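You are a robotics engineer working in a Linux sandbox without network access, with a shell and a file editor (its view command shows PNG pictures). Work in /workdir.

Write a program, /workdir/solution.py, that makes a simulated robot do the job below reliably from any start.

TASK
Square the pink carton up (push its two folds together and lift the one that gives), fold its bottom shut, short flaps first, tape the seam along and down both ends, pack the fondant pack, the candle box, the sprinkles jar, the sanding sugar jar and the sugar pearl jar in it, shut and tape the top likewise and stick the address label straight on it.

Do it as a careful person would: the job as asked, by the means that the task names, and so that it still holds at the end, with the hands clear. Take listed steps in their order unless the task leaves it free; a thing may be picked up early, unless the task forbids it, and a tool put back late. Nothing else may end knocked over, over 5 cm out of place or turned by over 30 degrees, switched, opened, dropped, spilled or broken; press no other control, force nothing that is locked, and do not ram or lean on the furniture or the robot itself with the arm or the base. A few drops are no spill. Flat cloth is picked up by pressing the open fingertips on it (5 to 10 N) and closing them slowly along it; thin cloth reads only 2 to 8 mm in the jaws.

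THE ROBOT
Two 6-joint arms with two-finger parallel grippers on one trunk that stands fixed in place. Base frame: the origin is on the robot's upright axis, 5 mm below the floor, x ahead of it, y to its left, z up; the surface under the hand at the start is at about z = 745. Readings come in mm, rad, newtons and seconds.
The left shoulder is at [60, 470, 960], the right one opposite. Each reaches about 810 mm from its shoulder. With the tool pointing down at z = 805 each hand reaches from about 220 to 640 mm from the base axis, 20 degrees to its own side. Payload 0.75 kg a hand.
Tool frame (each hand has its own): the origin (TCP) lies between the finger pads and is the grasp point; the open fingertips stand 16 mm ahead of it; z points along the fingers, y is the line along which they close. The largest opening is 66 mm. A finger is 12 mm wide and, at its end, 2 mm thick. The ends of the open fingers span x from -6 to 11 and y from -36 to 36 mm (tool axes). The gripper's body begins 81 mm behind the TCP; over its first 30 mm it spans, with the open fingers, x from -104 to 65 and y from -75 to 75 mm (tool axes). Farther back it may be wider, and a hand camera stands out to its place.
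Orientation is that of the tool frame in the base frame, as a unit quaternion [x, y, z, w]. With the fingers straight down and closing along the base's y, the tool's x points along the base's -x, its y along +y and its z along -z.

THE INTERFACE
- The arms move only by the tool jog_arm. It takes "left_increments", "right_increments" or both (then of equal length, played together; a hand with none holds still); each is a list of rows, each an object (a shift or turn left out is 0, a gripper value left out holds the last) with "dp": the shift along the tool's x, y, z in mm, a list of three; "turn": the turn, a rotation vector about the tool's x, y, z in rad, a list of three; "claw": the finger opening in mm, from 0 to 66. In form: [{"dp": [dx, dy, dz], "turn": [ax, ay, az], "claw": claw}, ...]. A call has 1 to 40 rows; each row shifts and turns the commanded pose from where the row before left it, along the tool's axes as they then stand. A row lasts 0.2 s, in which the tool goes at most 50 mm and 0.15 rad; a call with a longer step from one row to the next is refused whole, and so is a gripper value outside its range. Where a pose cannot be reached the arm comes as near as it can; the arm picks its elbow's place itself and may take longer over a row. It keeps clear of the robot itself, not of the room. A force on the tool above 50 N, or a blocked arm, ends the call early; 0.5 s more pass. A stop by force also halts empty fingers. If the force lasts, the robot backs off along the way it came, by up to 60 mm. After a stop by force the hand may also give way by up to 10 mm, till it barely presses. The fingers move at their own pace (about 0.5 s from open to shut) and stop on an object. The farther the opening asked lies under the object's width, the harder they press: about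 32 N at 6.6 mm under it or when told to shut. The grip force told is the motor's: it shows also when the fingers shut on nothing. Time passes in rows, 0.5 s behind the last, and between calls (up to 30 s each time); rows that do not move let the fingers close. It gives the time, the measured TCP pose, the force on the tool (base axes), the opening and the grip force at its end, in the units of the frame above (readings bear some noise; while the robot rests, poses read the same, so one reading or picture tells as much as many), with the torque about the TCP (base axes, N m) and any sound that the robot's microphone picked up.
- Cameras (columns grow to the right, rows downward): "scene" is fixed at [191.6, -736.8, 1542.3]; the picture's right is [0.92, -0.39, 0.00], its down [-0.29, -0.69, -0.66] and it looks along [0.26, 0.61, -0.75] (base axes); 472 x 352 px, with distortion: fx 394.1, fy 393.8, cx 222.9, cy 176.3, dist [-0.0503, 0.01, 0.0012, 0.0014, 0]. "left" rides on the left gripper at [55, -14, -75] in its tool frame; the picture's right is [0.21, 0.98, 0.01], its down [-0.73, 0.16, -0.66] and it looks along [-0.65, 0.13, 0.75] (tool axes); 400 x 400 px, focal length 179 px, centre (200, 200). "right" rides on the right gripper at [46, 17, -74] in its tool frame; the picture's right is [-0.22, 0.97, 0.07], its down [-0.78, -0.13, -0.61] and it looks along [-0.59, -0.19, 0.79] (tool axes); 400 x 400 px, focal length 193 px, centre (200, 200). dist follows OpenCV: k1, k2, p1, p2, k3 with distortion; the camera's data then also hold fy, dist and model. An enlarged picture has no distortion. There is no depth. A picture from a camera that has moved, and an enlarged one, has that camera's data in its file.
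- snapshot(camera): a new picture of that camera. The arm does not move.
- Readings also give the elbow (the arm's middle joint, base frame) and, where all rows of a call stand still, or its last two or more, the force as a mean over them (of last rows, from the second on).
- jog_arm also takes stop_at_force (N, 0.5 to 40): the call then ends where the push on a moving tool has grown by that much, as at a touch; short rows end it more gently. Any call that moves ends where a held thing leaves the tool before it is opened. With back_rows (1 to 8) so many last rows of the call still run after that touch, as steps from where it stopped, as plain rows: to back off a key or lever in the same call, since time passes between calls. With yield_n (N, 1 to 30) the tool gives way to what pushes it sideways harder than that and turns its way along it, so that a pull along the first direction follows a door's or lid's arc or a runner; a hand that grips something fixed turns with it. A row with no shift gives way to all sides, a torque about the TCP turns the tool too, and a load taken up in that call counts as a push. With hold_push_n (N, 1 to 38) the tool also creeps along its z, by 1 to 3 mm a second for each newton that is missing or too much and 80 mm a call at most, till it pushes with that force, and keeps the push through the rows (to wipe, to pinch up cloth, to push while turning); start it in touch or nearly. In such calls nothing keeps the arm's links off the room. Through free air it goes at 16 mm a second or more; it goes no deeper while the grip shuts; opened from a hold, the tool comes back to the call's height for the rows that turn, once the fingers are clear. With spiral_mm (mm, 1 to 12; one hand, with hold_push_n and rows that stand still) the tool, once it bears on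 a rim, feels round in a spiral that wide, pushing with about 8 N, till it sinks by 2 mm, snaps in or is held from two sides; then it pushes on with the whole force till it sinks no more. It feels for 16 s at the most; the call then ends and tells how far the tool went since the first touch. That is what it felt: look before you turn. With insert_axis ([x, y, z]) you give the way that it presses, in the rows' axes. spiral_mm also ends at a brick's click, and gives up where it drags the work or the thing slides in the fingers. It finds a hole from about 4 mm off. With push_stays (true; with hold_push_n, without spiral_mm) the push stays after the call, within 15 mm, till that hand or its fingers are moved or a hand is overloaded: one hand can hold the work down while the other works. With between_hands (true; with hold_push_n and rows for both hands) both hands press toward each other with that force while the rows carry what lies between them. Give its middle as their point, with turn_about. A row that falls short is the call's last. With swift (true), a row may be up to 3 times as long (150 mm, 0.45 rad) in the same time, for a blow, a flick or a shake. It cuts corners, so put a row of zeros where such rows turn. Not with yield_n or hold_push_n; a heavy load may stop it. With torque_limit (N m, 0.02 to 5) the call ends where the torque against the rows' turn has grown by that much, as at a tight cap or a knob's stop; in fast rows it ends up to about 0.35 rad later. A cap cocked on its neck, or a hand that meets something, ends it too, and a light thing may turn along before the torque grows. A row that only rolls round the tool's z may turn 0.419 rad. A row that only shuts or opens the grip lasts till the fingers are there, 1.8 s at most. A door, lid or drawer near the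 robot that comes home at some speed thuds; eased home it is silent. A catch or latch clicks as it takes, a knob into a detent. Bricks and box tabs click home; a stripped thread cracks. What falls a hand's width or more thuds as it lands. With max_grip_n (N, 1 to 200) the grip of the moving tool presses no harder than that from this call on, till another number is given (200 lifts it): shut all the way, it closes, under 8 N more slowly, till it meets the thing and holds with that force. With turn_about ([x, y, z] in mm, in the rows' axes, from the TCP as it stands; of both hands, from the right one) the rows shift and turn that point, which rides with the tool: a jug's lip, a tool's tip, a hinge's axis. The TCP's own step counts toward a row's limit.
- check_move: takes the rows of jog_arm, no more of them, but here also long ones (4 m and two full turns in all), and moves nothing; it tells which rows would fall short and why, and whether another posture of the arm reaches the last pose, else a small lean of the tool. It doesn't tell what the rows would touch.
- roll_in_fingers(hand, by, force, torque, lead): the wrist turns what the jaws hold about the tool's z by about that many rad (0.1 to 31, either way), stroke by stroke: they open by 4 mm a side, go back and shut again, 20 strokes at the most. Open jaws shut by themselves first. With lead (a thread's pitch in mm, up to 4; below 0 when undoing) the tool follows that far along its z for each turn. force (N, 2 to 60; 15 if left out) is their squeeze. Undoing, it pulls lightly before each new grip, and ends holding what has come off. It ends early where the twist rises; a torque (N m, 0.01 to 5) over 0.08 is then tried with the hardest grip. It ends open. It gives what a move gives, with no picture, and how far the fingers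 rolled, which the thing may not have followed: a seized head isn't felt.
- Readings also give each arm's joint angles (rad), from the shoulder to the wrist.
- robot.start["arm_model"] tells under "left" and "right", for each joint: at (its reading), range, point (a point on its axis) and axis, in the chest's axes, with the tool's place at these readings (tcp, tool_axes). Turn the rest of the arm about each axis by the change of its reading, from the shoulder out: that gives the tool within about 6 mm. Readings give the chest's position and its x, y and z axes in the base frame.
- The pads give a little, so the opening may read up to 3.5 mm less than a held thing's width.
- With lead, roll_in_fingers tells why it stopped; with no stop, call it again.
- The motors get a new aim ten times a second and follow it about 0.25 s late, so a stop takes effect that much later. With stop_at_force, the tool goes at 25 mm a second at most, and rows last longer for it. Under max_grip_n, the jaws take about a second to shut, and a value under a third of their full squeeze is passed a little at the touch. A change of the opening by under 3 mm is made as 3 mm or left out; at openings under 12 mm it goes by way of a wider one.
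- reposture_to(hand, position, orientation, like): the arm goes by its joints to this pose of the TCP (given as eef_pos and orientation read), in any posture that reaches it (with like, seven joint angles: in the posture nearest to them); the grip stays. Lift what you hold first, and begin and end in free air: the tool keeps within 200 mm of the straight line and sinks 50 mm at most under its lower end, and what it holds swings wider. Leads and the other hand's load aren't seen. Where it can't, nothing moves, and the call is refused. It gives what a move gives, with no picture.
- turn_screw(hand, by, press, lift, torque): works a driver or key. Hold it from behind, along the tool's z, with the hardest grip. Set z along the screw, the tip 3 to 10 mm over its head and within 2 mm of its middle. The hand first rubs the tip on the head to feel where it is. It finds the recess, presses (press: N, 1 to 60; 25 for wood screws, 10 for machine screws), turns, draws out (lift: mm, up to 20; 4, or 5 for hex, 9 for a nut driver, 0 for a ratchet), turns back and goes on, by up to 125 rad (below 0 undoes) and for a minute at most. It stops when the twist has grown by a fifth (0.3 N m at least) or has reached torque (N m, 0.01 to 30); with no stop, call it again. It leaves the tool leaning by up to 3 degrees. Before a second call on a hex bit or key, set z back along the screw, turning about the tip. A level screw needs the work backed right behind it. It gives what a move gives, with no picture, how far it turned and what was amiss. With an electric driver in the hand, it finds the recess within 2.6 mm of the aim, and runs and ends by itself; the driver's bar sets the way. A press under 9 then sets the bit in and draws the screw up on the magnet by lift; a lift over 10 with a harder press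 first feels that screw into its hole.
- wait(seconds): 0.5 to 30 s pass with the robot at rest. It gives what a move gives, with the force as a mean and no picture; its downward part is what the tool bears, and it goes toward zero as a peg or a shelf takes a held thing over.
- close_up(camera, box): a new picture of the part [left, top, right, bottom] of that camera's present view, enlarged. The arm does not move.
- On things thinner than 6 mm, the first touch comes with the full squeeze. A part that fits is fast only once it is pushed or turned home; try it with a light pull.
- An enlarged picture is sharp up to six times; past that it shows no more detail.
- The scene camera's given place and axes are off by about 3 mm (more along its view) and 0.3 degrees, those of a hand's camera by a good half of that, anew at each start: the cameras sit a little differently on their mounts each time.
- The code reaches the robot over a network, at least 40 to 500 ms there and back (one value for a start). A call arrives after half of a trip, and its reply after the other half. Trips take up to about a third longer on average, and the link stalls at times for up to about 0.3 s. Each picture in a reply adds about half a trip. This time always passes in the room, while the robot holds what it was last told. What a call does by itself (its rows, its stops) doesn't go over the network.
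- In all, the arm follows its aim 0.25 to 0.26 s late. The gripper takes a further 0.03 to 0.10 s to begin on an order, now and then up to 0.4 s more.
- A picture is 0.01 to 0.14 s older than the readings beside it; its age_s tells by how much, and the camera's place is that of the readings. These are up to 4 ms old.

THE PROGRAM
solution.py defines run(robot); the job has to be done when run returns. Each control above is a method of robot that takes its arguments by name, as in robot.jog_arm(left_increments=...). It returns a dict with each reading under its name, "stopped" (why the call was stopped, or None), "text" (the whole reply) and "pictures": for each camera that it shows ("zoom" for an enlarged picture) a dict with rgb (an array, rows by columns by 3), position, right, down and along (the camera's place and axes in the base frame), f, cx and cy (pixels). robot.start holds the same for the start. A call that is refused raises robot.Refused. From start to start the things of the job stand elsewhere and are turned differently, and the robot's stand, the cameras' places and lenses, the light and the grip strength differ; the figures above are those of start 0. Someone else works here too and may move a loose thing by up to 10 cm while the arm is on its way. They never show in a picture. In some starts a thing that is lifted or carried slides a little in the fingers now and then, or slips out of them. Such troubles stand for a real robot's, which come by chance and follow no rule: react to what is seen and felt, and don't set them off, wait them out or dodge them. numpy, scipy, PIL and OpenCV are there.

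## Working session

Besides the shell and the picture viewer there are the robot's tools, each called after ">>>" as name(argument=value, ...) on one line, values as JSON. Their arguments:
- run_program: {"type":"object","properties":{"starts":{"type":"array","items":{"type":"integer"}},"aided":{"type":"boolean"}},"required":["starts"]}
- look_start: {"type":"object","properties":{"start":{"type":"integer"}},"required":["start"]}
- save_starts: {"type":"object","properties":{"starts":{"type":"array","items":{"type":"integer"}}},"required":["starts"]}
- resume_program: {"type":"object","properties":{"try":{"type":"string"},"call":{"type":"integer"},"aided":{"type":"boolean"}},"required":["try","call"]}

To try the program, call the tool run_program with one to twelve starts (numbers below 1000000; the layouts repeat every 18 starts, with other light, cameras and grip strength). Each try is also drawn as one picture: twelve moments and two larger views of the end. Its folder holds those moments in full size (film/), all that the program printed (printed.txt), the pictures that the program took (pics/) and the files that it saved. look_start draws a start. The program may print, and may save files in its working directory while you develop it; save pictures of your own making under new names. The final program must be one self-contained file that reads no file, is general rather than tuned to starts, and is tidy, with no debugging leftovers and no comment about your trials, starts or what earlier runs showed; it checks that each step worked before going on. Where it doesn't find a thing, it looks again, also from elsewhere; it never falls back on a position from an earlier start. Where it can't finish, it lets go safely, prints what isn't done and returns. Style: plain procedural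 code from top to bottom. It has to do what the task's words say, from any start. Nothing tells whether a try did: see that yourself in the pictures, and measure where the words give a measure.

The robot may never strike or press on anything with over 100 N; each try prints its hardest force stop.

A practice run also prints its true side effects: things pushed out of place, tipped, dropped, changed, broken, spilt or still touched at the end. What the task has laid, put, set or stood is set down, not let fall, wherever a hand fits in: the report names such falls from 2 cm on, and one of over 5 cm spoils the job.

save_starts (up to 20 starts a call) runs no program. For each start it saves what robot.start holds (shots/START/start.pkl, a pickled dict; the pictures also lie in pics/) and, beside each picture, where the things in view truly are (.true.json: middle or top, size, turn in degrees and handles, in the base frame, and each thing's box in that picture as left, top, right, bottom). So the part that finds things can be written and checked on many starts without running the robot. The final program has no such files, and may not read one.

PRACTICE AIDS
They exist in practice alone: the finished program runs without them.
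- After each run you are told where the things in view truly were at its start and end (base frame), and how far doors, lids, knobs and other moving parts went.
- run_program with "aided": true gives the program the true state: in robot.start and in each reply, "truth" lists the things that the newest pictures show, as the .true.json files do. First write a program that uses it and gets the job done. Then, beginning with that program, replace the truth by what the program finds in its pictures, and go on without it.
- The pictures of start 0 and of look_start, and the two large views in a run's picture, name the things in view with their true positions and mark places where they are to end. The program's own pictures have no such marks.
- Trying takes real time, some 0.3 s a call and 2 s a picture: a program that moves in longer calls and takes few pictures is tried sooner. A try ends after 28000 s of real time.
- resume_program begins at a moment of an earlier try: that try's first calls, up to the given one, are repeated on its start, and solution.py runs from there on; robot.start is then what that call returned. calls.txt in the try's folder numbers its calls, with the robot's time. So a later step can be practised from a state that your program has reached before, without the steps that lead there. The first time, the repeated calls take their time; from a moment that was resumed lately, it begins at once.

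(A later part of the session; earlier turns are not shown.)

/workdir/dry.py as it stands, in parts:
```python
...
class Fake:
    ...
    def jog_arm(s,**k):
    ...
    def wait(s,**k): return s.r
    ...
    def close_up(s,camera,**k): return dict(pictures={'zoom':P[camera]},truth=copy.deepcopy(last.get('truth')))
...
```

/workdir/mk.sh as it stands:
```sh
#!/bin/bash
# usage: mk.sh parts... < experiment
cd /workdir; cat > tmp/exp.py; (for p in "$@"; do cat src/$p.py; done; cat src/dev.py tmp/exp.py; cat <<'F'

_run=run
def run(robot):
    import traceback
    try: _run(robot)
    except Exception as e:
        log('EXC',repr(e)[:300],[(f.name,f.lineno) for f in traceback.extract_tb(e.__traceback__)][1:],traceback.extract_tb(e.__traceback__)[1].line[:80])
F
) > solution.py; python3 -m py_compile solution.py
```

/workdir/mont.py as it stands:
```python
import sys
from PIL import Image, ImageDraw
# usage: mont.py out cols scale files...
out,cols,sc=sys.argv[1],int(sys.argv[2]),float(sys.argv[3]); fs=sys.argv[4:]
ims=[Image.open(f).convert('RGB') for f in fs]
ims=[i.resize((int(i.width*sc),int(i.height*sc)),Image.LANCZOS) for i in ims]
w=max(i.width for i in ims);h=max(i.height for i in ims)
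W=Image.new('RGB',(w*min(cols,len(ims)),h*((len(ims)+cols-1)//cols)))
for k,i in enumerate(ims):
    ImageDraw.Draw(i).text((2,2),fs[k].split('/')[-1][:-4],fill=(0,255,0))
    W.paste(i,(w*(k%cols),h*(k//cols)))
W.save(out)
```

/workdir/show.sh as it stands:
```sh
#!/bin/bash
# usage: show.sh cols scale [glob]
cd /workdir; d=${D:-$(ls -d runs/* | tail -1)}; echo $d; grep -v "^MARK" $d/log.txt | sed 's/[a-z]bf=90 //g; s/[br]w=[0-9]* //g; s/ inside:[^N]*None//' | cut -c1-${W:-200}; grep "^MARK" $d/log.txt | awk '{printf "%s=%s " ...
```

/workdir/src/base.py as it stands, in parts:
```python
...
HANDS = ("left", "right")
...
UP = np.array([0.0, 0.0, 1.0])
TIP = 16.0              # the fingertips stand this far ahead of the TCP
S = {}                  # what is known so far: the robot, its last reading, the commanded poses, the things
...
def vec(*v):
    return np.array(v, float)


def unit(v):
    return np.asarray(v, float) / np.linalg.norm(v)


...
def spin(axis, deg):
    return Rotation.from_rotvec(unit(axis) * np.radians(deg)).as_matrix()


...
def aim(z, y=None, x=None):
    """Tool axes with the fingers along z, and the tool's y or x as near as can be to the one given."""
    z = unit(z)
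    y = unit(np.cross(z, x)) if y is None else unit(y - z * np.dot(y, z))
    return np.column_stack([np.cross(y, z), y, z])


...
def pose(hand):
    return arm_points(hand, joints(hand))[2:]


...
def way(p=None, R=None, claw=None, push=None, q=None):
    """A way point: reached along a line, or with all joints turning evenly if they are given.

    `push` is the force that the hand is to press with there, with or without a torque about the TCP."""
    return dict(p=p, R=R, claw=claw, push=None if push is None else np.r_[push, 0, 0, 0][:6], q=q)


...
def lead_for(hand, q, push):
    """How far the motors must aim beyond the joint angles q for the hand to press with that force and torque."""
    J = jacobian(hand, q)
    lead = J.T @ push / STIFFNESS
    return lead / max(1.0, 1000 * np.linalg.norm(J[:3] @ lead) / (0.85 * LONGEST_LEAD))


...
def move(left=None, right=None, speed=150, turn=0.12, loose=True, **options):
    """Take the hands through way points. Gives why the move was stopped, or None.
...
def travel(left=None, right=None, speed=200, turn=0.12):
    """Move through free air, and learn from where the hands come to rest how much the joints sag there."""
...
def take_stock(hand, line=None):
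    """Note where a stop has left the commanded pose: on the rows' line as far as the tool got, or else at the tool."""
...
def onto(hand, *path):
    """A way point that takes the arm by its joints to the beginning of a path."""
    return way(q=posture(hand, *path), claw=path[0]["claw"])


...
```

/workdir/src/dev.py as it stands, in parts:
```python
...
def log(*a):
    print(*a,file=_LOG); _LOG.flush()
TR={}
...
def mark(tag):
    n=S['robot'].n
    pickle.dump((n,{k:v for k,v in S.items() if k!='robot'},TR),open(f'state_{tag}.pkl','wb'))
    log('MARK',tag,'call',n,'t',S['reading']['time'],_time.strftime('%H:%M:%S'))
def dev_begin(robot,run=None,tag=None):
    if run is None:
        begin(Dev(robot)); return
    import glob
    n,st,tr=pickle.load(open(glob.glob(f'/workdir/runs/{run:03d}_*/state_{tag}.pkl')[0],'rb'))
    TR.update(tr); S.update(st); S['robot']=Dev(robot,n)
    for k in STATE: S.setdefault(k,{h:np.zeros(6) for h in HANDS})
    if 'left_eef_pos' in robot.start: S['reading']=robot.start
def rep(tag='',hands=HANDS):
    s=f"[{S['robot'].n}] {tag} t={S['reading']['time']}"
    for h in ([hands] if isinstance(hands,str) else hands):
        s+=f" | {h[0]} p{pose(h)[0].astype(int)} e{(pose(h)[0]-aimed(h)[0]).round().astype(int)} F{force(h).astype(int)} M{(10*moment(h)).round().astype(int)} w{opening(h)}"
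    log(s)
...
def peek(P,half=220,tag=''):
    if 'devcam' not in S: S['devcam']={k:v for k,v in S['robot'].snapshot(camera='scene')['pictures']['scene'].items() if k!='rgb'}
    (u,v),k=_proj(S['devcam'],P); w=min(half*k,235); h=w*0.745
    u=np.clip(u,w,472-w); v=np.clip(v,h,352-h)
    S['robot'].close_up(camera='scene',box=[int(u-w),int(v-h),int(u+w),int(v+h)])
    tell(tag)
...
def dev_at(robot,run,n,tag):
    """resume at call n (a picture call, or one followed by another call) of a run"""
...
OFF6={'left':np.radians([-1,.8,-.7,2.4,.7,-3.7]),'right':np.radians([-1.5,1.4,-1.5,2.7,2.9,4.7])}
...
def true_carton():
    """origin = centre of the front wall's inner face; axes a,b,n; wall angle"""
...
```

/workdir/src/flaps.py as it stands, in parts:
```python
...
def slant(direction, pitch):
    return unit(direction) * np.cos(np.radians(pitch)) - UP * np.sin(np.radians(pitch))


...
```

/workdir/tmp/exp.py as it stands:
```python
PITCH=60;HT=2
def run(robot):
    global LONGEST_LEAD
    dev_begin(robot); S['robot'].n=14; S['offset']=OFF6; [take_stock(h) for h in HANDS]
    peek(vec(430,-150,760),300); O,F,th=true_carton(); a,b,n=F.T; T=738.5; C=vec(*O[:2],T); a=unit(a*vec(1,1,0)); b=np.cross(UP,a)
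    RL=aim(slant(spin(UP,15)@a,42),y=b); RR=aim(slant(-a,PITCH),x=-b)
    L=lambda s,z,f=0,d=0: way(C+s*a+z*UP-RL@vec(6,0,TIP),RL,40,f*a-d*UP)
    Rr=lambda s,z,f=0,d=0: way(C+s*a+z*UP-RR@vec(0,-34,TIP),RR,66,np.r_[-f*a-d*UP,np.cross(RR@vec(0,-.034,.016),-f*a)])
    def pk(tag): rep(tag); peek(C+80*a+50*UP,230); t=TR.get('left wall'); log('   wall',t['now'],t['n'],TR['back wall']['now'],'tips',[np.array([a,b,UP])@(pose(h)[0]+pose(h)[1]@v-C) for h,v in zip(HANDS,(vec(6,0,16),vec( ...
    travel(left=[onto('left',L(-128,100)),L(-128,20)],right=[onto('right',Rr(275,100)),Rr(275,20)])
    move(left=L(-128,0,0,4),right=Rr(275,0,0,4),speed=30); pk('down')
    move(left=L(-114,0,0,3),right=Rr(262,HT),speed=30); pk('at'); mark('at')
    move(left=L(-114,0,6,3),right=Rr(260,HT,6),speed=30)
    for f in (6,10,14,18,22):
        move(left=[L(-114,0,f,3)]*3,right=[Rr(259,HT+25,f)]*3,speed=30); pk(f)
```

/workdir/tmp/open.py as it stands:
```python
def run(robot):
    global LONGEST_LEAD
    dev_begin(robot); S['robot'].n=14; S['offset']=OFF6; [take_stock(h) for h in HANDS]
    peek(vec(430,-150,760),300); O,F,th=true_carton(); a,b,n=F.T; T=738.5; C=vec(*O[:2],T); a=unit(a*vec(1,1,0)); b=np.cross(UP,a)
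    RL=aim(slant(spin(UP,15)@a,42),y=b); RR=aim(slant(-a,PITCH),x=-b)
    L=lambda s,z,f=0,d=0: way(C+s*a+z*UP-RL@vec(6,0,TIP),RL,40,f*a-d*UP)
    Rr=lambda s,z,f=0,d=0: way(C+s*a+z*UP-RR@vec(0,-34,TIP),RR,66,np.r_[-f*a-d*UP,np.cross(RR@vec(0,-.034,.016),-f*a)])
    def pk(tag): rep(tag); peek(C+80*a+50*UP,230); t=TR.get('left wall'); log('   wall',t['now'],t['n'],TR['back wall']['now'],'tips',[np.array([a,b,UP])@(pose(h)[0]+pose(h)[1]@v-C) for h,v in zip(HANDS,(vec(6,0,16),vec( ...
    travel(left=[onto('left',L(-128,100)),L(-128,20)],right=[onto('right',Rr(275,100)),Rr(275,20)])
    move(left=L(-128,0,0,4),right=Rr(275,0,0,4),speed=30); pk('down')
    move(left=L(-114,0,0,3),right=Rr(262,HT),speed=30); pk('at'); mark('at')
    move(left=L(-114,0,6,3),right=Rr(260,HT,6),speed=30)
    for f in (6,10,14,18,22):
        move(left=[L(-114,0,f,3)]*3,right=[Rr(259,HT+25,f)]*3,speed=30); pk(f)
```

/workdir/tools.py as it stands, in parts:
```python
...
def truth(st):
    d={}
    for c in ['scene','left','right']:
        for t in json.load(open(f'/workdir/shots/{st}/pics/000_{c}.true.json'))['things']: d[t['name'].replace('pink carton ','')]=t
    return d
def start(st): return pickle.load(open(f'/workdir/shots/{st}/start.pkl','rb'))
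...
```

```bash
cd /workdir && ./show.sh 4 0.8 | sed 's/[a-z][tb]f=[-0-9]* //g; s/ pe gun.*//'
```

```text
runs/066_start6
[16]  TRUE lw=2 carton:[432 -75 740] y-91 t0
[18] down t=36.1 | l p[435  61 753] e[3 2 0] F[-4  4  8] M[0 0 0] w39.5 | r p[ 428 -327  769] e[3 1 0] F[-5  0  3] M[0 1 0] w65.9
[19]  TRUE lw=2 carton:[432 -75 740] y-91 t0
   wall 2.0 19 178.0 tips [array([-129.8,    3.4,    0.4]), array([273.5,   3.3,  -0.1])]
[20] at t=37.7 | l p[440  59 753] e[ 9 13  0] F[-16  25  21] M[ 1  7 -6] w41.2 | r p[ 429 -311  772] e[4 5 1] F[0 0 0] M[0 1 1] w65.9
[21]  TRUE lw=2 carton:[432 -69 740] y-91 t0
   wall 2.0 21 178.0 tips [array([-127.7,    8.4,    0.2]), array([257. ,   4.1,   2.6])]
[23] 6 t=41.0 | l p[442  55 753] e[11  9  0] F[-5 19 13] M[ 1  2 -4] w39.5 | r p[ 429 -307  799] e[4 5 3] F[ 4 -9 -6] M[-3 -2  0] w65.9
[24]  TRUE lw=2 carton:[434 -68 748] y-91 t4
   wall 2.0 24 178.0 tips [array([-123.5,   10.5,    0.2]), array([253.9,   4.1,  29.7])]
[25] 10 t=42.6 | l p[442  54 753] e[11  8  0] F[ 0 20 11] M[ 4  1 -1] w39.5 | r p[ 428 -308  800] e[3 5 4] F[  4 -15  -5] M[-5 -3 -1] w66.1
[26]  TRUE lw=2 carton:[434 -69 749] y-91 t4
   wall 2.1 26 178.0 tips [array([-122.5,   10.9,    0.1]), array([254.3,   4. ,  31.4])]
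[27] 14 t=44.2 | l p[442  53 753] e[0 0 0] F[ 0 26  9] M[ 3  1 -2] w39.1 | r p[ 427 -308  800] e[0 0 0] F[  4 -19  -5] M[-6  0  0] w66.1
[28]  TRUE lw=2 carton:[433 -69 749] y-92 t4
   wall 2.1 28 178.0 tips [array([-122.1,   10.7,    0.1]), array([254.2,   2.2,  31.3])]
  [29] stopped in row 3 (left hand): the arm was blocked (hand on something outside); the commanded pose is now the measured one
[29] 18 t=45.7 | l p[440  54 753] e[0 0 0] F[-2  4  1] M[-2  2 -1] w40.0 | r p[ 425 -308  802] e[0 0 0] F[-4 -1  1] M[-2 -1 -1] w65.9
[30]  TRUE lw=2 carton:[432 -69 748] y-92 t4
   wall 2.1 30 177.9 tips [array([-122.3,    8.9,    0.4]), array([255.1,   0.6,  33. ])]
[31] 22 t=47.7 | l p[438  51 754] e[0 0 0] F[-4 29  7] M[ 3  1 -2] w39.1 | r p[ 422 -307  799] e[0 0 0] F[  2 -24   4] M[-7 -1  0] w66.1
[32]  TRUE lw=12 carton:[429 -72 740] y-92 t0
   wall 11.9 32 168.1 tips [array([-119.5,    6.3,    0.6]), array([254.5,  -2.3,  29.9])]
at=21 
```

View /workdir/tmp/a.png

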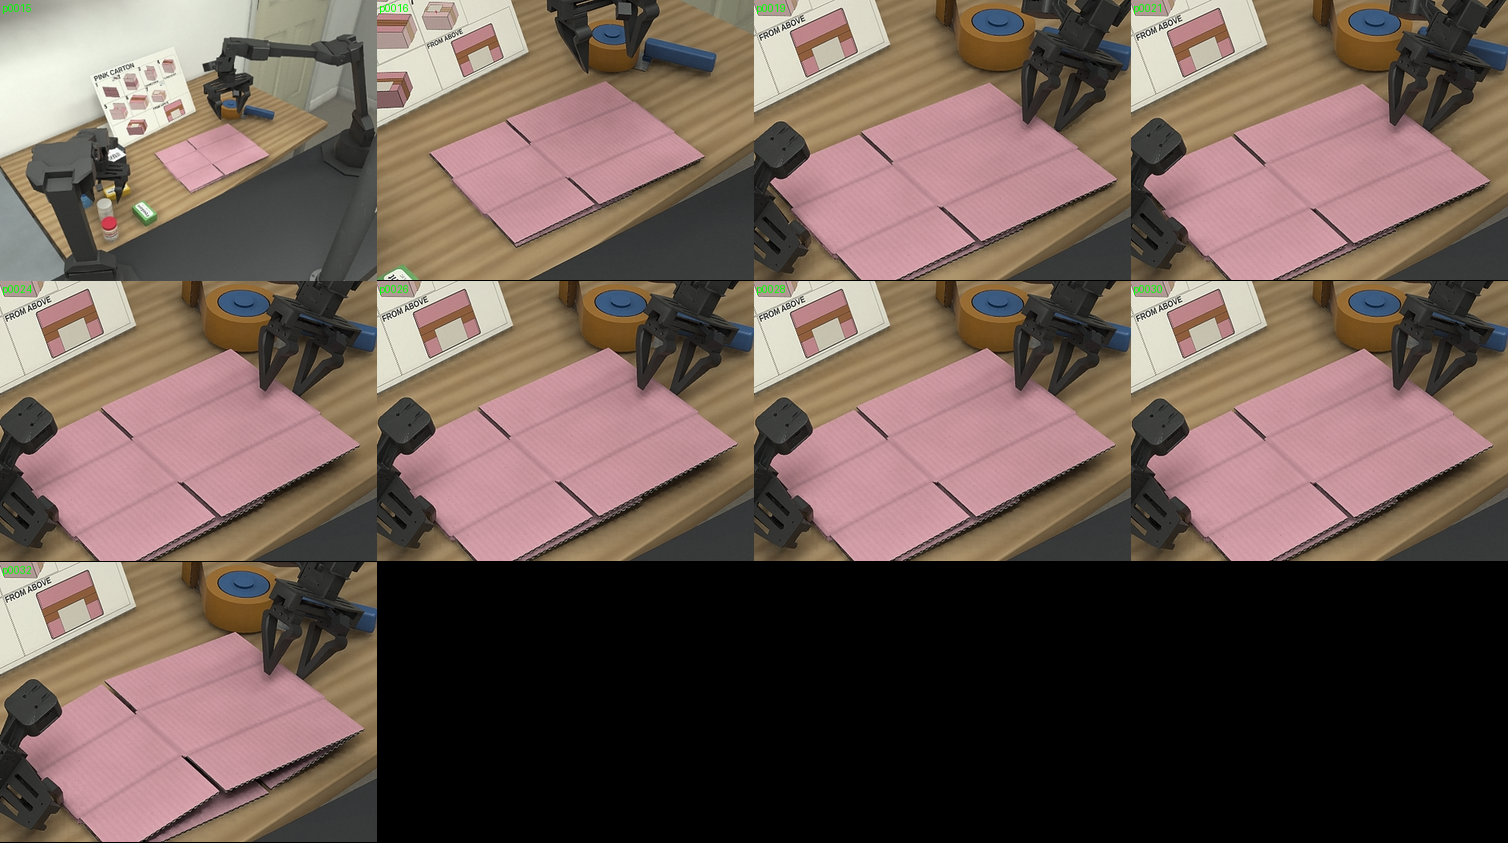

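```bash
cd /workdir && sed -i 's/(0.85 \* LONGEST_LEAD)/(0.7 * LONGEST_LEAD)/' src/base.py; (echo "PITCH=60;HT=2"; head -8 tmp/open.py | sed 's/spin(UP,15)@a/a/'; cat <<'E'
    travel(left=[onto('left',L(-128,100)),L(-128,20)],right=[onto('right',Rr(275,100)),Rr(275,20)])
    move(left=[L(-116,12),L(-116,0,0,4)],right=[Rr(275,10),Rr(275,HT)],speed=30)
    move(left=L(-116,0,5,8),right=Rr(254,HT,5),speed=30); pk('at'); mark('at')
    move(left=L(-116,0,8,10),right=Rr(253,HT+30,12),speed=30); pk('12'); mark('lift')
    for k in range(2): S['reading']=S['robot'].wait(seconds=8); pk('w')
    S['reading']=S['robot'].jog_arm(right_increments=[{}]*12,hold_push_n=30,insert_axis=(RR.T@-a).tolist()); pk('hold')
E
) | ./mk.sh base flaps goods tape
```

```text
(no output)
```

>>> resume_program(try="007_start6", call=14, aided=true)

```text
start 6: the program ran to its end; ended at 60 s after 14 calls; force stops 0; side effects: order carton right is still touched; order carton left is still touched; picture: runs/067_start6/film.png
truly, at the start (base frame, mm): pink carton middle [432.0, -75.0, 740.0], turned -91.0 degrees; fondant pack middle [306.0, 216.0, 754.0], turned 5.0 degrees; pink carton inside top [387.0, -74.0, 817.0], turned -91.0 degrees; candle box middle [445.0, 245.0, 751.0], turned 86.0 degrees; sprinkles jar middle [333.0, 128.0, 772.0], turned -109.0 degrees; sanding sugar jar middle [458.0, 92.0, 772.0], turned 113.0 degrees; sugar pearl jar middle [368.0, 320.0, 772.0], turned 46.0 degrees; address label middle [582.0, 206.0, 813.0], turned -80.0 degrees; pink carton left bottom flap middle [348.0, -38.0, 747.0], turned to 0.0 degrees (shut 90.0, open 0.0); pink carton front bottom flap middle [343.0, -73.0, 740.0], turned to 0.0 degrees (shut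 90.0, open 0.0); pink carton back bottom flap middle [339.0, -223.0, 749.0], turned to 0.0 degrees (shut 90.0, open 0.0); pink carton left wall middle [433.0, -40.0, 747.0], turned to 2.0 degrees (shut 90.0, open 0.0); pink carton back wall middle [428.0, -225.0, 749.0], turned to 178.0 degrees (shut 90.0, open 0.0); pink carton left top flap middle [518.0, -42.0, 747.0], turned to 0.0 degrees (shut 90.0, open 0.0); pink carton front top flap middle [521.0, -78.0, 740.0], turned to 0.0 degrees (shut 90.0, open 0.0); label feeder middle [608.0, 210.0, 776.0], turned -80.0 degrees
truly, at the end (base frame, mm): pink carton middle [434.0, -69.0, 749.0], turned -91.0 degrees; fondant pack middle [306.0, 216.0, 754.0], turned 5.0 degrees; pink carton inside top [390.0, -62.0, 825.0], turned -91.0 degrees; candle box middle [445.0, 245.0, 751.0], turned 86.0 degrees; sprinkles jar middle [292.0, 340.0, 772.0], turned -108.0 degrees; sanding sugar jar middle [462.0, 351.0, 772.0], turned 113.0 degrees; sugar pearl jar middle [368.0, 320.0, 772.0], turned 46.0 degrees; address label middle [582.0, 206.0, 813.0], turned -80.0 degrees; pink carton right wall middle [430.0, -253.0, 767.0], turned to 2.0 degrees (shut 90.0, open 0.0); pink carton left wall middle [435.0, -33.0, 753.0], turned to 2.0 degrees (shut 90.0, open 0.0); pink carton back wall middle [431.0, -218.0, 770.0], turned to 178.0 degrees (shut 90.0, open 0.0); pink carton right top flap middle [515.0, -255.0, 766.0], turned to -0.0 degrees (shut 90.0, open 0.0); pink carton right bottom flap middle [345.0, -251.0, 766.0], turned to -0.0 degrees (shut 90.0, open 0.0); pink carton left bottom flap middle [350.0, -32.0, 753.0], turned to 0.0 degrees (shut 90.0, open 0.0); pink carton left top flap middle [520.0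, -35.0, 753.0], turned to 0.0 degrees (shut 90.0, open 0.0); pink carton back top flap middle [520.0, -220.0, 770.0], turned to 0.0 degrees (shut 90.0, open 0.0)
truly, parts that move: pink carton left bottom flap turns from 90 (shut) to 0 (open) degrees: 0 at the start, 0 to 0 on the way, 0 at the end; pink carton front bottom flap turns from 90 (shut) to 0 (open) degrees: 0 at the start, 0 to 0 on the way, 0 at the end; pink carton back bottom flap turns from 90 (shut) to 0 (open) degrees: 0 at the start, 0 to 0 on the way, 0 at the end; pink carton left wall turns from 90 (shut) to 0 (open) degrees: 2 at the start, 2 to 2 on the way, 2 at the end; pink carton back wall turns from 90 (shut) to 0 (open) degrees: 178 at the start, 178 to 178 on the way, 178 at the end; pink carton left top flap turns from 90 (shut) to 0 (open) degrees: 0 at the start, 0 to 0 on the way, 0 at the end; pink carton front top flap turns from 90 (shut) to 0 (open) degrees: 0 at the start, 0 to 0 on the way, 0 at the end; pink carton right bottom flap turns from 90 (shut) to 0 (open) degrees: -0 at the start, -0 to -0 on the way, -0 at the end
```

```bash
cd /workdir && ./show.sh 4 0.8 | sed 's/[a-z][tb]f=[-0-9]* //g; s/ pe gun.*//'
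```

```text
runs/067_start6
[16]  TRUE lw=2 carton:[432 -75 740] y-91 t0
[19] at t=37.6 | l p[437  51 750] e[ 2  3 -3] F[-5 16 15] M[ 0  2 -3] w39.5 | r p[ 430 -310  771] e[ 5 -3  0] F[ -3 -13   7] M[-4  2  3] w65.9
[20]  TRUE lw=2 carton:[433 -70 740] y-91 t0
   wall 2.0 20 178.0 tips [array([-118.8,    2.1,   -2.7]), array([256.9,   4.7,   1.7])]
[21] 12 t=39.8 | l p[437  51 751] e[ 2  3 -3] F[-1 18 17] M[ 2  5 -4] w39.8 | r p[ 429 -308  801] e[ 4 -2  0] F[  0 -20  -6] M[-5 -3 -1] w66.1
[22]  TRUE lw=2 carton:[433 -70 749] y-92 t5
   wall 2.0 22 178.0 tips [array([-118.7,    2.2,   -2.6]), array([254.9,   4.2,  31.9])]
[23] w t=48.8 | l p[437  51 751] e[ 2  3 -3] F[-1 18 17] M[ 1  5 -4] w40.3 | r p[ 429 -308  801] e[ 4 -2  0] F[  0 -18  -6] M[-6 -3 -1] w66.1
[24]  TRUE lw=2 carton:[433 -70 749] y-92 t5
   wall 2.0 24 178.0 tips [array([-118.7,    2.5,   -2.6]), array([254.7,   4.4,  32.1])]
[25] w t=57.8 | l p[437  51 751] e[ 2  3 -3] F[-2 18 18] M[ 1  4 -4] w40.3 | r p[ 429 -308  801] e[ 4 -2  0] F[  0 -19  -5] M[-6 -3 -1] w66.1
[26]  TRUE lw=2 carton:[433 -70 749] y-92 t5
   wall 2.0 26 178.0 tips [array([-118.7,    2.5,   -2.6]), array([254.7,   4.4,  32.2])]
  [27] stopped in row 6 (right hand): the arm was blocked (hand on something outside); the commanded pose is now the measured one
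[27] hold t=59.9 | l p[438  51 750] e[ 3  3 -3] F[-2  3  1] M[-1 -1  0] w40.0 | r p[ 432 -309  801] e[ 7 -2  0] F[-2  0  0] M[ 0 -1 -1] w65.9
[28]  TRUE lw=2 carton:[434 -69 749] y-91 t5
   wall 2.0 28 178.0 tips [array([-119.3,    3.1,   -2.7]), array([255.4,   6.5,  32.1])]
at=20 lift=22 
```

```bash
cd /workdir && cat > tmp/open.py <<'E'
def run(robot):
    dev_begin(robot); S['robot'].n=14; S['offset']=OFF6; [take_stock(h) for h in HANDS]
    peek(vec(430,-150,760),300); O,F,th=true_carton(); a,b,n=F.T; T=738.5; C=vec(*O[:2],T); a=unit(a*vec(1,1,0)); b=np.cross(UP,a)
    RL=aim(slant(a,PL),x=-b); RR=aim(slant(-a,PITCH),x=-b)
    L=lambda s,z,f=0,d=0: way(C+s*a+z*UP-RL@vec(0,0,TIP),RL,0,f*a-d*UP)
    Rr=lambda s,z,f=0,d=0: way(C+s*a+z*UP-RR@vec(0,-34,TIP),RR,66,np.r_[-f*a-d*UP,np.cross(RR@vec(0,-.034,.016),-f*a)])
    def pk(tag): rep(tag); peek(C+80*a+50*UP,230); t=TR.get('left wall'); log('   wall',t['now'],t['n'],TR['back wall']['now'],'tips',[np.array([a,b,UP])@(pose(h)[0]+pose(h)[1]@v-C) for h,v in zip(HANDS,(vec(0,0,16),vec(0,-34,16)))])
    travel(left=[onto('left',L(-128,100)),L(-128,20)],right=[onto('right',Rr(275,100)),Rr(275,20)])
    move(left=[L(-116,12),L(-116,1,0,2)],right=[Rr(275,10),Rr(275,HT)],speed=30); pk('down')
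    move(left=L(-116,1,2,2),right=Rr(254,HT,2),speed=30); pk('at'); mark('at')
    for h in HANDS: S['robot'].close_up(camera=h,box=[60,80,260,280])
    for f in (2,5,8,11,14):
        move(left=[L(-116,1,min(f,9),3)]*2,right=[Rr(253,HT+20,f)]*2,speed=30); pk(f)
        if TR['left wall']['now']>4: break
E
(echo "PL=50;PITCH=81;HT=4"; cat tmp/open.py) | ./mk.sh base flaps goods tape
```

```text
(no output)
```

>>> resume_program(try="007_start6", call=14, aided=true)

```text
start 6: the program ran to its end; ended at 43 s after 15 calls; force stops 0; side effects: order carton is still touched; order carton back is still touched; order carton left is still touched; picture: runs/068_start6/film.png
truly, at the start (base frame, mm): pink carton middle [432.0, -75.0, 740.0], turned -91.0 degrees; fondant pack middle [306.0, 216.0, 754.0], turned 5.0 degrees; pink carton inside top [387.0, -74.0, 817.0], turned -91.0 degrees; candle box middle [445.0, 245.0, 751.0], turned 86.0 degrees; sprinkles jar middle [333.0, 128.0, 772.0], turned -109.0 degrees; sanding sugar jar middle [458.0, 92.0, 772.0], turned 113.0 degrees; sugar pearl jar middle [368.0, 320.0, 772.0], turned 46.0 degrees; address label middle [582.0, 206.0, 813.0], turned -80.0 degrees; pink carton left bottom flap middle [348.0, -38.0, 747.0], turned to 0.0 degrees (shut 90.0, open 0.0); pink carton front bottom flap middle [343.0, -73.0, 740.0], turned to 0.0 degrees (shut 90.0, open 0.0); pink carton back bottom flap middle [339.0, -223.0, 749.0], turned to 0.0 degrees (shut 90.0, open 0.0); pink carton left wall middle [433.0, -40.0, 747.0], turned to 2.0 degrees (shut 90.0, open 0.0); pink carton back wall middle [428.0, -225.0, 749.0], turned to 178.0 degrees (shut 90.0, open 0.0); pink carton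 left top flap middle [518.0, -42.0, 747.0], turned to 0.0 degrees (shut 90.0, open 0.0); pink carton front top flap middle [521.0, -78.0, 740.0], turned to 0.0 degrees (shut 90.0, open 0.0); label feeder middle [608.0, 210.0, 776.0], turned -80.0 degrees
truly, at the end (base frame, mm): pink carton middle [433.0, -68.0, 740.0], turned -92.0 degrees; fondant pack middle [306.0, 216.0, 754.0], turned 5.0 degrees; pink carton inside top [388.0, -67.0, 817.0], turned -92.0 degrees; candle box middle [445.0, 245.0, 751.0], turned 86.0 degrees; sprinkles jar middle [292.0, 340.0, 772.0], turned -108.0 degrees; sanding sugar jar middle [462.0, 351.0, 772.0], turned 113.0 degrees; sugar pearl jar middle [368.0, 320.0, 772.0], turned 46.0 degrees; address label middle [582.0, 206.0, 813.0], turned -80.0 degrees; pink carton back wall middle [429.0, -216.0, 770.0], turned to 170.0 degrees (shut 90.0, open 0.0); pink carton left wall middle [434.0, -32.0, 757.0], turned to 10.0 degrees (shut 90.0, open 0.0); pink carton right bottom flap middle [343.0, -250.0, 753.0], turned to -0.0 degrees (shut 90.0, open 0.0); pink carton back top flap middle [518.0, -218.0, 770.0], turned to 0.0 degrees (shut 90.0, open 0.0); pink carton left bottom flap middle [349.0, -29.0, 757.0], turned to 0.0 degrees (shut 90.0, open 0.0); pink carton left top flap middle [519.0, -34.0, 757.0], turned to 0.0 degrees (shut 90.0, open 0.0); pink carton back bottom flap middle [340.0, -213.0, 770.0], turned to 0.0 degrees (shut 90.0, open 0.0); pink carton front bottom flap middle [344.0, -66.0, 740.0], turned to 0.0 degrees (shut 90.0, open 0.0)
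truly, parts that move: pink carton left bottom flap turns from 90 (shut) to 0 (open) degrees: 0 at the start, 0 to 0 on the way, 0 at the end; pink carton front bottom flap turns from 90 (shut) to 0 (open) degrees: 0 at the start, 0 to 0 on the way, 0 at the end; pink carton back bottom flap turns from 90 (shut) to 0 (open) degrees: 0 at the start, 0 to 0 on the way, 0 at the end; pink carton left wall turns from 90 (shut) to 0 (open) degrees: 2 at the start, 2 to 10 on the way, 10 at the end; pink carton back wall turns from 90 (shut) to 0 (open) degrees: 178 at the start, 170 to 178 on the way, 170 at the end; pink carton left top flap turns from 90 (shut) to 0 (open) degrees: 0 at the start, 0 to 0 on the way, 0 at the end; pink carton front top flap turns from 90 (shut) to 0 (open) degrees: 0 at the start, 0 to 0 on the way, 0 at the end; pink carton right bottom flap turns from 90 (shut) to 0 (open) degrees: -0 at the start, -0 to -0 on the way, -0 at the end
```

```bash
cd /workdir && ./show.sh 4 0.8 'p002[1-9].png' | sed 's/[a-z][tb]f=[-0-9]* //g; s/ pe gun.*//'
```

```text
runs/068_start6
[16]  TRUE lw=2 carton:[432 -75 740] y-91 t0
[18] down t=35.2 | l p[435  50 750] e[ 1  0 -1] F[-6  5  4] M[0 0 1] w0.0 | r p[ 429 -315  765] e[4 3 2] F[-7 -2  2] M[ 0  1 -1] w65.9
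[19]  TRUE lw=2 carton:[432 -75 740] y-91 t0
   wall 2.0 19 178.0 tips [array([-115.8,    0.6,   -0.1]), array([271.5,   4.3,   5.7])]
[20] at t=37.1 | l p[434  50 749] e[-1  0 -3] F[-5  9  4] M[1 0 0] w0.0 | r p[ 430 -300  765] e[ 4 -3  2] F[-6 -9  5] M[-1 -1  1] w65.9
[21]  TRUE lw=2 carton:[432 -69 740] y-91 t0
   wall 2.0 21 178.0 tips [array([-116. ,   -0.9,   -1.7]), array([256.6,   4.3,   5.8])]
[24] 2 t=39.7 | l p[435  51 748] e[ 0  1 -3] F[-9 12  6] M[ 0 -1  2] w0.0 | r p[ 430 -298  784] e[ 5 -1  1] F[ 0 -6 -6] M[ 0 -2  0] w65.9
[25]  TRUE lw=2 carton:[433 -68 746] y-92 t3
   wall 2.0 25 178.0 tips [array([-117.2,    0.2,   -2. ]), array([254. ,   4.6,  25.4])]
[26] 5 t=41.0 | l p[435  51 748] e[ 0  1 -3] F[-5 13  6] M[ 2 -1  1] w0.0 | r p[ 430 -298  785] e[ 5 -1  2] F[ 2 -8 -6] M[-1 -2  0] w65.9
[27]  TRUE lw=2 carton:[433 -68 746] y-92 t3
   wall 2.0 27 178.0 tips [array([-117.1,    0.2,   -2. ]), array([253.8,   4.5,  26.3])]
[28] 8 t=42.4 | l p[435  51 748] e[ 0  1 -3] F[ 0 13  5] M[ 2  1 -1] w0.0 | r p[ 430 -296  786] e[4 0 3] F[  2 -11  -5] M[-3  0  0] w65.9
[29]  TRUE lw=10 carton:[433 -68 740] y-92 t0
   wall 10.0 29 170.0 tips [array([-116.9,    0.1,   -2. ]), array([252.5,   4.6,  27. ])]
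at=21 
```

View /workdir/tmp/a.png

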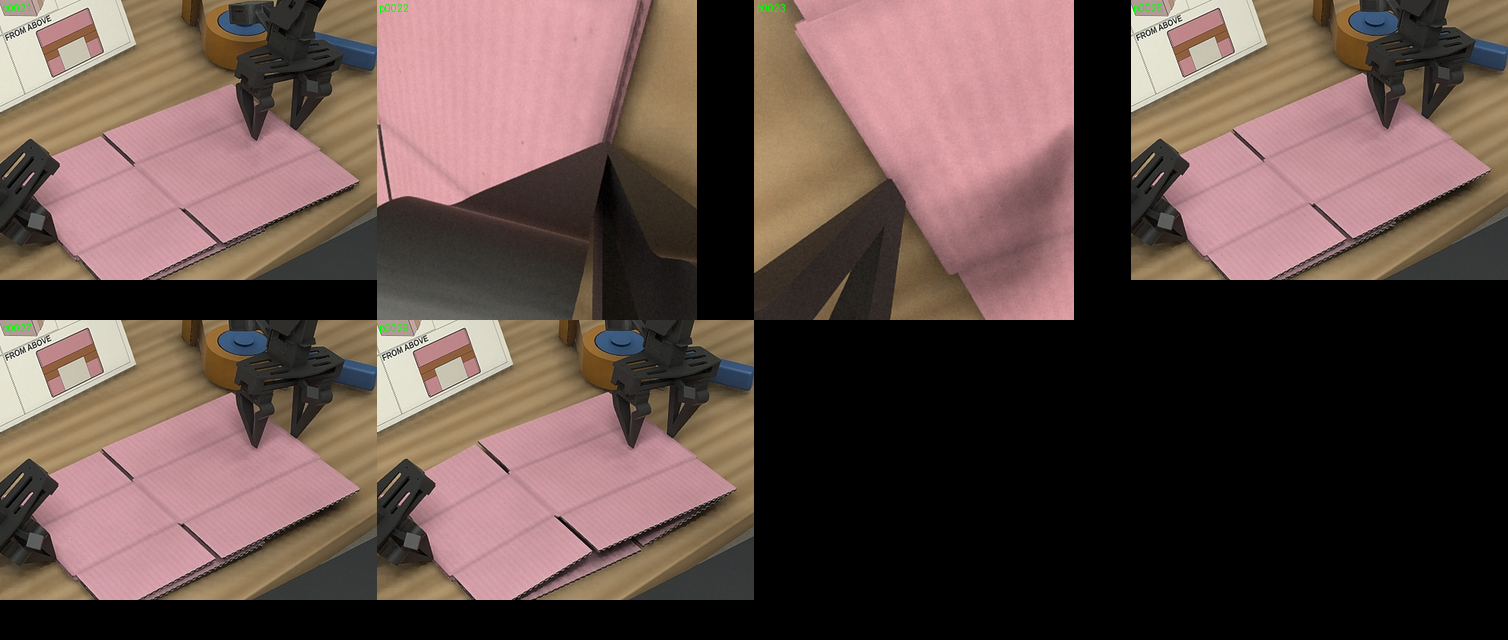

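```bash
cd /workdir && for r in 008 009 010 011 012 013 014 015 017 018 019 020 022 023 024 025; do echo -n "$r: "; grep -oh "lw=[0-9]*\|carton:.*y[-0-9]* t[0-9]*" runs/${r}_start6/log.txt | sed 's/carton:[^y]*y[-0-9]* \(t[0-9]*\).*/\1/' | tr '\n' ' '; echo; done; sed -n '/^def run(robot)/,/^_run=run/p' runs/008_start6/solution.py | cut -c1-220;  sed -n '/^def run(robot)/,/^_run=run/p' runs/010_start6/solution.py | cut -c1-220
```

```text
008: lw=97 t12 lw=105 t12 lw=70 t0 lw=90 t0 lw=50 t0 lw=50 t0 
009: lw=2 t23 lw=2 t29 lw=2 t23 lw=2 t47 lw=2 t40 lw=2 t0 lw=2 t0 
010: lw=70 t0 lw=81 t0 lw=84 t0 lw=58 t0 lw=58 t0 
011: lw=2 t0 lw=2 t0 lw=2 t0 lw=2 t0 lw=2 t0 lw=2 t0 
012: lw=2 t0 lw=2 t1 lw=2 t0 lw=2 t0 lw=2 t0 lw=2 t0 lw=2 t0 lw=2 t0 lw=2 t0 
013: lw=2 t2 lw=2 t0 lw=2 t0 lw=2 t0 lw=2 t0 lw=2 t0 
014: lw=2 t0 lw=2 t0 lw=2 t0 lw=2 t0 lw=2 t0 lw=2 t0 
015: lw=2 t0 lw=2 t0 lw=2 t0 lw=2 t0 lw=2 t0 lw=2 t0 
017: lw=58 t0 
018: lw=48 t0 lw=48 t0 
019: lw=2 t0 
020: lw=48 t0 
022: 
023: lw=56 t91 lw=67 t91 lw=80 t91 lw=89 t91 lw=92 t91 lw=62 t91 
024: lw=53 t90 lw=44 t90 lw=35 t90 lw=27 t90 lw=24 t90 lw=44 t90 
025: lw=57 t90 lw=57 t90 lw=54 t90 lw=43 t90 lw=39 t90 lw=38 t90 lw=36 t90 lw=47 t90 
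def run(robot):
    dev_begin(robot,7,'up')
    C,a,b,T=S['C'],S['a'],S['b'],S['T']
    pl,RL=S['command']['left']; pr,RR=S['command']['right']
    V=C+20*a+70*UP
    H=pr-135*(np.cos(np.radians(115))*a+np.sin(np.radians(115))*UP)
    arc=lambda d0,d1,r=135:[(H+r*(np.cos(t)*a+np.sin(t)*UP),RR) for t in np.radians(np.linspace(d0,d1,8))]
    jog({'right':arc(115,30)+[(H+190*a+70*UP,RR)]},speed=80); peek(V,300,'free')
    jog({'right':arc(30,115)},speed=80); peek(V,300,'again')
    jog({'left':[(pl-60*a+20*UP,RL),(pl-170*a+120*UP,RL)]}); peek(V,300,'left off'); rep()
    jog({'right':arc(115,150,145)},speed=60); peek(V,300,'150'); rep()
    S['robot'].wait(seconds=3)
    jog({'right':arc(150,90,160)+[(H+150*a+150*UP,RR)]},speed=80); peek(V,300,'free')
    S['robot'].wait(seconds=20); peek(V,300,'later')
    mark('sq')
def run(robot):
    dev_begin(robot,7,'up')
    C,a,b,T=S['C'],S['a'],S['b'],S['T']; V=C+70*UP
    pl,RL=S['command']['left']; pr,RR=S['command']['right']
    p,R=pose('right'); U=p+R@vec(0,34,16); th=np.radians(106); log(U)
    H=U-150*(np.cos(th)*a+np.sin(th)*UP)
    def on(d,pre):
        t=np.radians(d); pitch=np.radians(35.5+(d-np.degrees(th))*0.3); R=aim(-np.sin(pitch)*UP-np.cos(pitch)*a,x=-b)
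        return H+150*(np.cos(t)*a+np.sin(t)*UP)-pre*UP-10*a-10*b-R@vec(0,34,16),R
    jog({'right':[on(106,40)]},speed=60); rep()
    R2=spin(b,-25)@RL
    jog({'left':[(pl-25*a+5*UP,spin(b,-10)@RL),(pl-120*a+100*UP,RL),(pl-220*a+200*UP,RL)]}); peek(V,300,'left off'); rep()
    jog({'right':[on(d,30) for d in (110,120,130,140)]},speed=60); rep(); peek(V,300)
    jog({'right':[on(d,10) for d in (150,160,170)]},speed=60); rep(); peek(V,300)
    mark('over')
    jog({'right':[on(d,0) for d in (160,150,140,130,120,110,100)]+[on(90,-20),on(80,-80)]},speed=80); rep(); peek(V,300)
    S['robot'].wait(seconds=20); peek(V,300,'later')
    mark('sq')
```

```bash
cd /workdir && ./mk.sh base flaps goods tape <<'E'
def run(robot):
    dev_at(robot,68,27,'at')
    O,F,th=true_carton(); a,b,n=F.T; T=738.5; C=vec(*O[:2],T); a=unit(a*vec(1,1,0)); b=np.cross(UP,a)
    def L(s,z,f=0,d=0,pitch=50):
        R=aim(slant(a,pitch),x=-b); return way(C+s*a+z*UP-R@vec(0,0,TIP),R,0,f*a-d*UP)
    def arc(t,f,pitch=81,d=0,ds=0,dz=0):
        R=aim(slant(-a,pitch),x=-b); r=spin(b,-t)@a; push=-f*unit(220*a+150*r)-d*UP
        return way(C+(110+ds)*a+150*r+(dz-1)*UP-R@vec(0,-34,TIP),R,66,np.r_[push,np.cross(R@vec(0,.034 if d else -.034,.016),push)])
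    def pk(tag): rep(tag); peek(C+40*a+70*UP,250)
    move(left=L(-110,1,9,3),right=arc(10,12),speed=30); pk(10)
    move(left=[L(-110,1,7,3,p) for p in (49,48,47)],right=[arc(t,7) for t in (25,40,55)],speed=60); pk(55)
    move(left=[L(-110,1,7,3,p) for p in (45,42)],right=[arc(t,7) for t in (70,85)],speed=60); pk(85); mark('85')
    move(left=L(-110,1,7,3,41),right=arc(100,7),speed=60); pk(100); mark('100')
    move(right=arc(100,3,90,18,dz=-3),speed=60); pk('press')
    move(left=[L(-150,10,pitch=41),L(-260,120,pitch=45)],speed=80); pk('off')
    move(right=[arc(t,0,90,14,ds=t-100,dz=-3) for t in (110,120)],speed=40); pk(120)
    move(right=[arc(t,0,90,8,ds=t-100,dz=-3) for t in (135,150)],speed=40); pk(150)
    move(right=[arc(t,0,90,0,ds=50) for t in (135,120,105,90)]+[arc(90,0,90,ds=70,dz=40)],speed=40); pk('free')
E
python3 dry.py 68 27
```

```text
dry ok
```

>>> resume_program(try="068_start6", call=27, aided=true)

```text
start 6: the program ran to its end; ended at 67 s after 18 calls; force stops 0; side effects: none; picture: runs/069_start6/film.png
truly, at the start (base frame, mm): pink carton middle [432.0, -75.0, 740.0], turned -91.0 degrees; fondant pack middle [306.0, 216.0, 754.0], turned 5.0 degrees; pink carton inside top [387.0, -74.0, 817.0], turned -91.0 degrees; candle box middle [445.0, 245.0, 751.0], turned 86.0 degrees; sprinkles jar middle [333.0, 128.0, 772.0], turned -109.0 degrees; sanding sugar jar middle [458.0, 92.0, 772.0], turned 113.0 degrees; sugar pearl jar middle [368.0, 320.0, 772.0], turned 46.0 degrees; address label middle [582.0, 206.0, 813.0], turned -80.0 degrees; pink carton left bottom flap middle [348.0, -38.0, 747.0], turned to 0.0 degrees (shut 90.0, open 0.0); pink carton front bottom flap middle [343.0, -73.0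, 740.0], turned to 0.0 degrees (shut 90.0, open 0.0); pink carton back bottom flap middle [339.0, -223.0, 749.0], turned to 0.0 degrees (shut 90.0, open 0.0); pink carton left wall middle [433.0, -40.0, 747.0], turned to 2.0 degrees (shut 90.0, open 0.0); pink carton back wall middle [428.0, -225.0, 749.0], turned to 178.0 degrees (shut 90.0, open 0.0); pink carton left top flap middle [518.0, -42.0, 747.0], turned to 0.0 degrees (shut 90.0, open 0.0); pink carton front top flap middle [521.0, -78.0, 740.0], turned to 0.0 degrees (shut 90.0, open 0.0); label feeder middle [608.0, 210.0, 776.0], turned -80.0 degrees
truly, at the end (base frame, mm): pink carton middle [429.0, -124.0, 740.0], turned -93.0 degrees; fondant pack middle [306.0, 216.0, 754.0], turned 5.0 degrees; candle box middle [445.0, 249.0, 751.0], turned 87.0 degrees; sprinkles jar middle [292.0, 340.0, 772.0], turned -108.0 degrees; sanding sugar jar middle [462.0, 351.0, 772.0], turned 113.0 degrees; sugar pearl jar middle [368.0, 320.0, 772.0], turned 46.0 degrees; pink carton back wall middle [429.0, -124.0, 894.0], turned to 90.0 degrees (shut 90.0, open 0.0); pink carton back top flap middle [518.0, -129.0, 894.0], turned to 0.0 degrees (shut 90.0, open 0.0); pink carton right wall middle [422.0, -236.0, 817.0], turned to 90.0 degrees (shut 90.0, open 0.0); pink carton back bottom flap middle [340.0, -119.0, 894.0], turned to 0.0 degrees (shut 90.0, open 0.0); pink carton right top flap middle [507.0, -241.0, 817.0], turned to 0.0 degrees (shut 90.0, open 0.0); pink carton right bottom flap middle [338.0, -231.0, 817.0], turned to 0.0 degrees (shut 90.0, open 0.0); label feeder middle [608.0, 210.0, 776.0], turned -80.0 degrees; pink carton left wall middle [435.0, -13.0, 817.0], turned to 90.0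 degrees (shut 90.0, open 0.0); pink carton left bottom flap middle [350.0, -8.0, 817.0], turned to -0.0 degrees (shut 90.0, open 0.0); pink carton left top flap middle [520.0, -17.0, 817.0], turned to -0.0 degrees (shut 90.0, open 0.0)
truly, parts that move: pink carton left bottom flap turns from 90 (shut) to 0 (open) degrees: 0 at the start, 0 to 0 on the way, -0 at the end; pink carton front bottom flap turns from 90 (shut) to 0 (open) degrees: 0 at the start, 0 to 0 on the way, 0 at the end; pink carton back bottom flap turns from 90 (shut) to 0 (open) degrees: 0 at the start, 0 to 0 on the way, 0 at the end; pink carton left wall turns from 90 (shut) to 0 (open) degrees: 2 at the start, 2 to 135 on the way, 90 at the end; pink carton back wall turns from 90 (shut) to 0 (open) degrees: 178 at the start, 45 to 178 on the way, 90 at the end; pink carton left top flap turns from 90 (shut) to 0 (open) degrees: 0 at the start, 0 to 0 on the way, -0 at the end; pink carton front top flap turns from 90 (shut) to 0 (open) degrees: 0 at the start, 0 to 0 on the way, 0 at the end; pink carton back top flap turns from 90 (shut) to 0 (open) degrees: 0 at the start, 0 to 0 on the way, 0 at the end
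```

```bash
cd /workdir && ./show.sh 5 0.7 | sed 's/[a-z][tb]f=[-0-9]* //g; s/ pe gun.*//'
```

```text
runs/069_start6
[28] 10 t=42.3 | l p[435  51 748] e[-1 -1 -3] F[7 9 4] M[2 0 1] w0.0 | r p[ 430 -296  786] e[ 4 -2  2] F[ -1 -19  -4] M[-4 -2  1] w66.1
[29]  TRUE lw=10 carton:[433 -68 740] y-91 t0
[30] 55 t=46.0 | l p[428  52 745] e[-7  0 -5] F[4 7 5] M[ 2 -1  1] w0.0 | r p[ 429 -221  890] e[ 1 11  9] F[ 0 -5 -2] M[-1 -2  0] w65.9
[31]  TRUE lw=61 carton:[428 -69 740] y-91 t0
[32] 85 t=48.6 | l p[418  44 745] e[-18 -10  -5] F[4 0 1] M[ 2 -1  1] w0.0 | r p[ 422 -144  908] e[-8 16  0] F[-7 -8  0] M[ 0 -1  1] w65.9
[33]  TRUE lw=96 carton:[419 -79 742] y-90 t0
[34] 100 t=50.5 | l p[423  49 745] e[-12  -5  -5] F[1 5 2] M[-6  1  2] w0.0 | r p[ 431 -119  905] e[ 0  1 -1] F[ -8 -14   0] M[ 0 -1  1] w65.9
[35]  TRUE lw=117 carton:[ 425 -108  755] y-90 t0
[36] press t=51.8 | l p[423  49 744] e[-12  -5  -5] F[0 4 2] M[-1  0  1] w0.0 | r p[ 422 -119  877] e[ -9  -2 -21] F[-7 -8  3] M[2 0 1] w65.8
[37]  TRUE lw=132 carton:[ 414 -136  747] y-93 t4
[38] off t=55.5 | l p[437 198 871] e[-2 -5  2] F[ 9 -3 -4] M[ 0 -2  1] w0.0 | r p[ 420 -118  875] e[-10  -1 -23] F[-7 -7  1] M[1 0 1] w65.9
[39]  TRUE lw=127 carton:[ 413 -134  740] y-93 t0
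[40] 120 t=57.6 | l p[436 198 872] e[-3 -5  2] F[ 9 -4 -4] M[-1 -2  1] w0.0 | r p[430 -95 862] e[ -2  -7 -17] F[ -8 -10   1] M[ 1 -1  1] w65.9
[41]  TRUE lw=134 carton:[ 422 -124  740] y-94 t0
[42] 150 t=60.5 | l p[436 198 872] e[-3 -5  2] F[ 9 -4 -4] M[ 0 -1  1] w0.0 | r p[445 -63 860] e[13  0 35] F[-10 -12  32] M[-13   7  -1] w65.9
[43]  TRUE lw=135 carton:[437 -92 740] y-94 t0
[44] free t=66.9 | l p[436 198 872] e[-3 -5  2] F[ 9 -3 -4] M[ 0 -1  1] w0.0 | r p[ 433 -216  945] e[ 5 -3  2] F[ 1  1 -4] M[ 1 -1  0] w65.9
[45]  TRUE lw=90 carton:[ 429 -124  740] y-93 t0
85=33 100=35 
```

View /workdir/tmp/a.png

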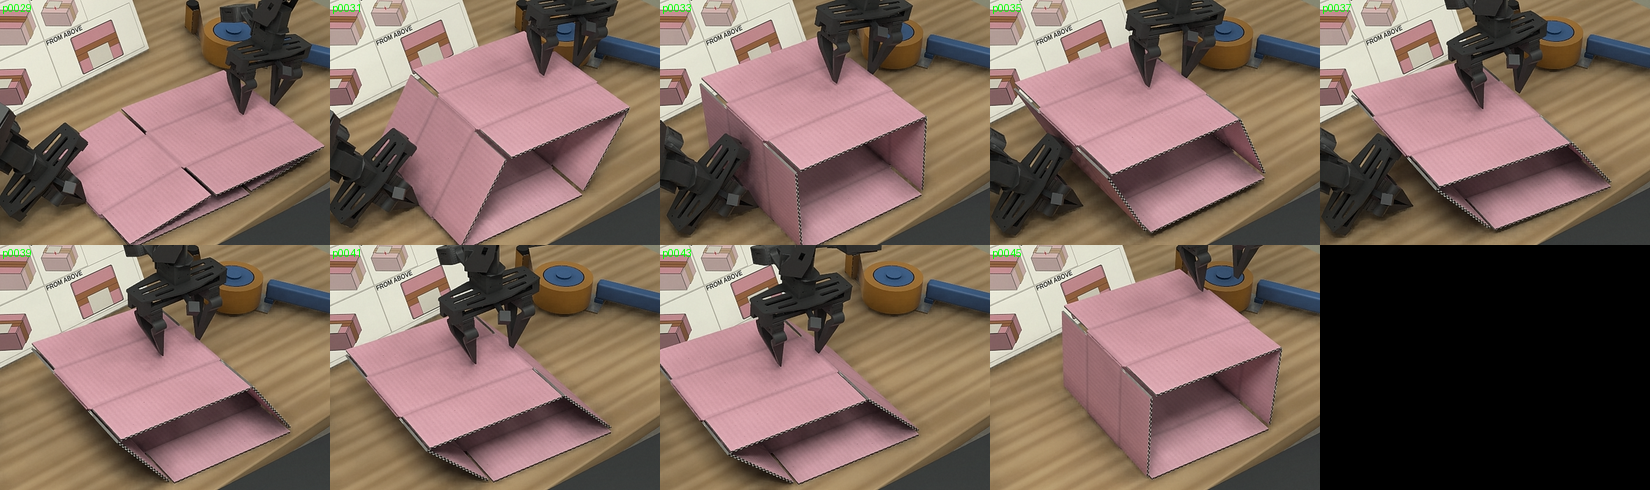

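```bash
cd /workdir && cp tmp/exp.py tmp/open2.py; python3 -c "
from tools import *
import collections
D=collections.defaultdict(list)
for s in range(18):
    for k,t in truth(s).items():
        if 'size' in t: D[k].append(t['size'])
for k,v in D.items(): print(k,len(v),np.min(v,0),np.max(v,0))
for s in range(18):
    t=truth(s)
    for k in ('blue tape gun','leaflet'):
        if k in t: print(s,k[:4],t[k]['centre'],t[k]['yaw'],t[k].get('handles'),end=' ')
    print()
print(start(0)['pictures']['scene'].keys(),start(0)['pictures']['left'].keys())
"; python3 mont.py tmp/a.png 4 1 shots/{0,2,10,14}/pics/000_left.png shots/{0,2,10,14}/pics/000_right.png
```

```text
fondant pack 18 [70. 42. 30.] [81. 49. 34.]
inside 18 [208. 138.] [208. 138.]
candle box 18 [74. 39. 23.] [84. 44. 26.]
sprinkles jar 18 [42. 42. 64.] [48. 48. 75.]
sanding sugar jar 18 [42. 42. 64.] [48. 48. 75.]
sugar pearl jar 18 [42. 42. 64.] [48. 48. 75.]
address label 18 [ 76. 114.   0.] [ 76. 114.   0.]
label feeder 13 [120. 118.  75.] [120. 118.  75.]
pink carton 12 [220. 101.   4.] [220. 101.   4.]
leaflet 1 [420. 193. 265.] [420. 193. 265.]










10 leaf [656.0, -181.0, 874.0] -81.0 None 







dict_keys(['position', 'right', 'down', 'along', 'f', 'cx', 'cy', 'fy', 'dist', 'model', 'age_s', 'rgb']) dict_keys(['position', 'right', 'down', 'along', 'f', 'cx', 'cy', 'age_s', 'rgb'])
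```

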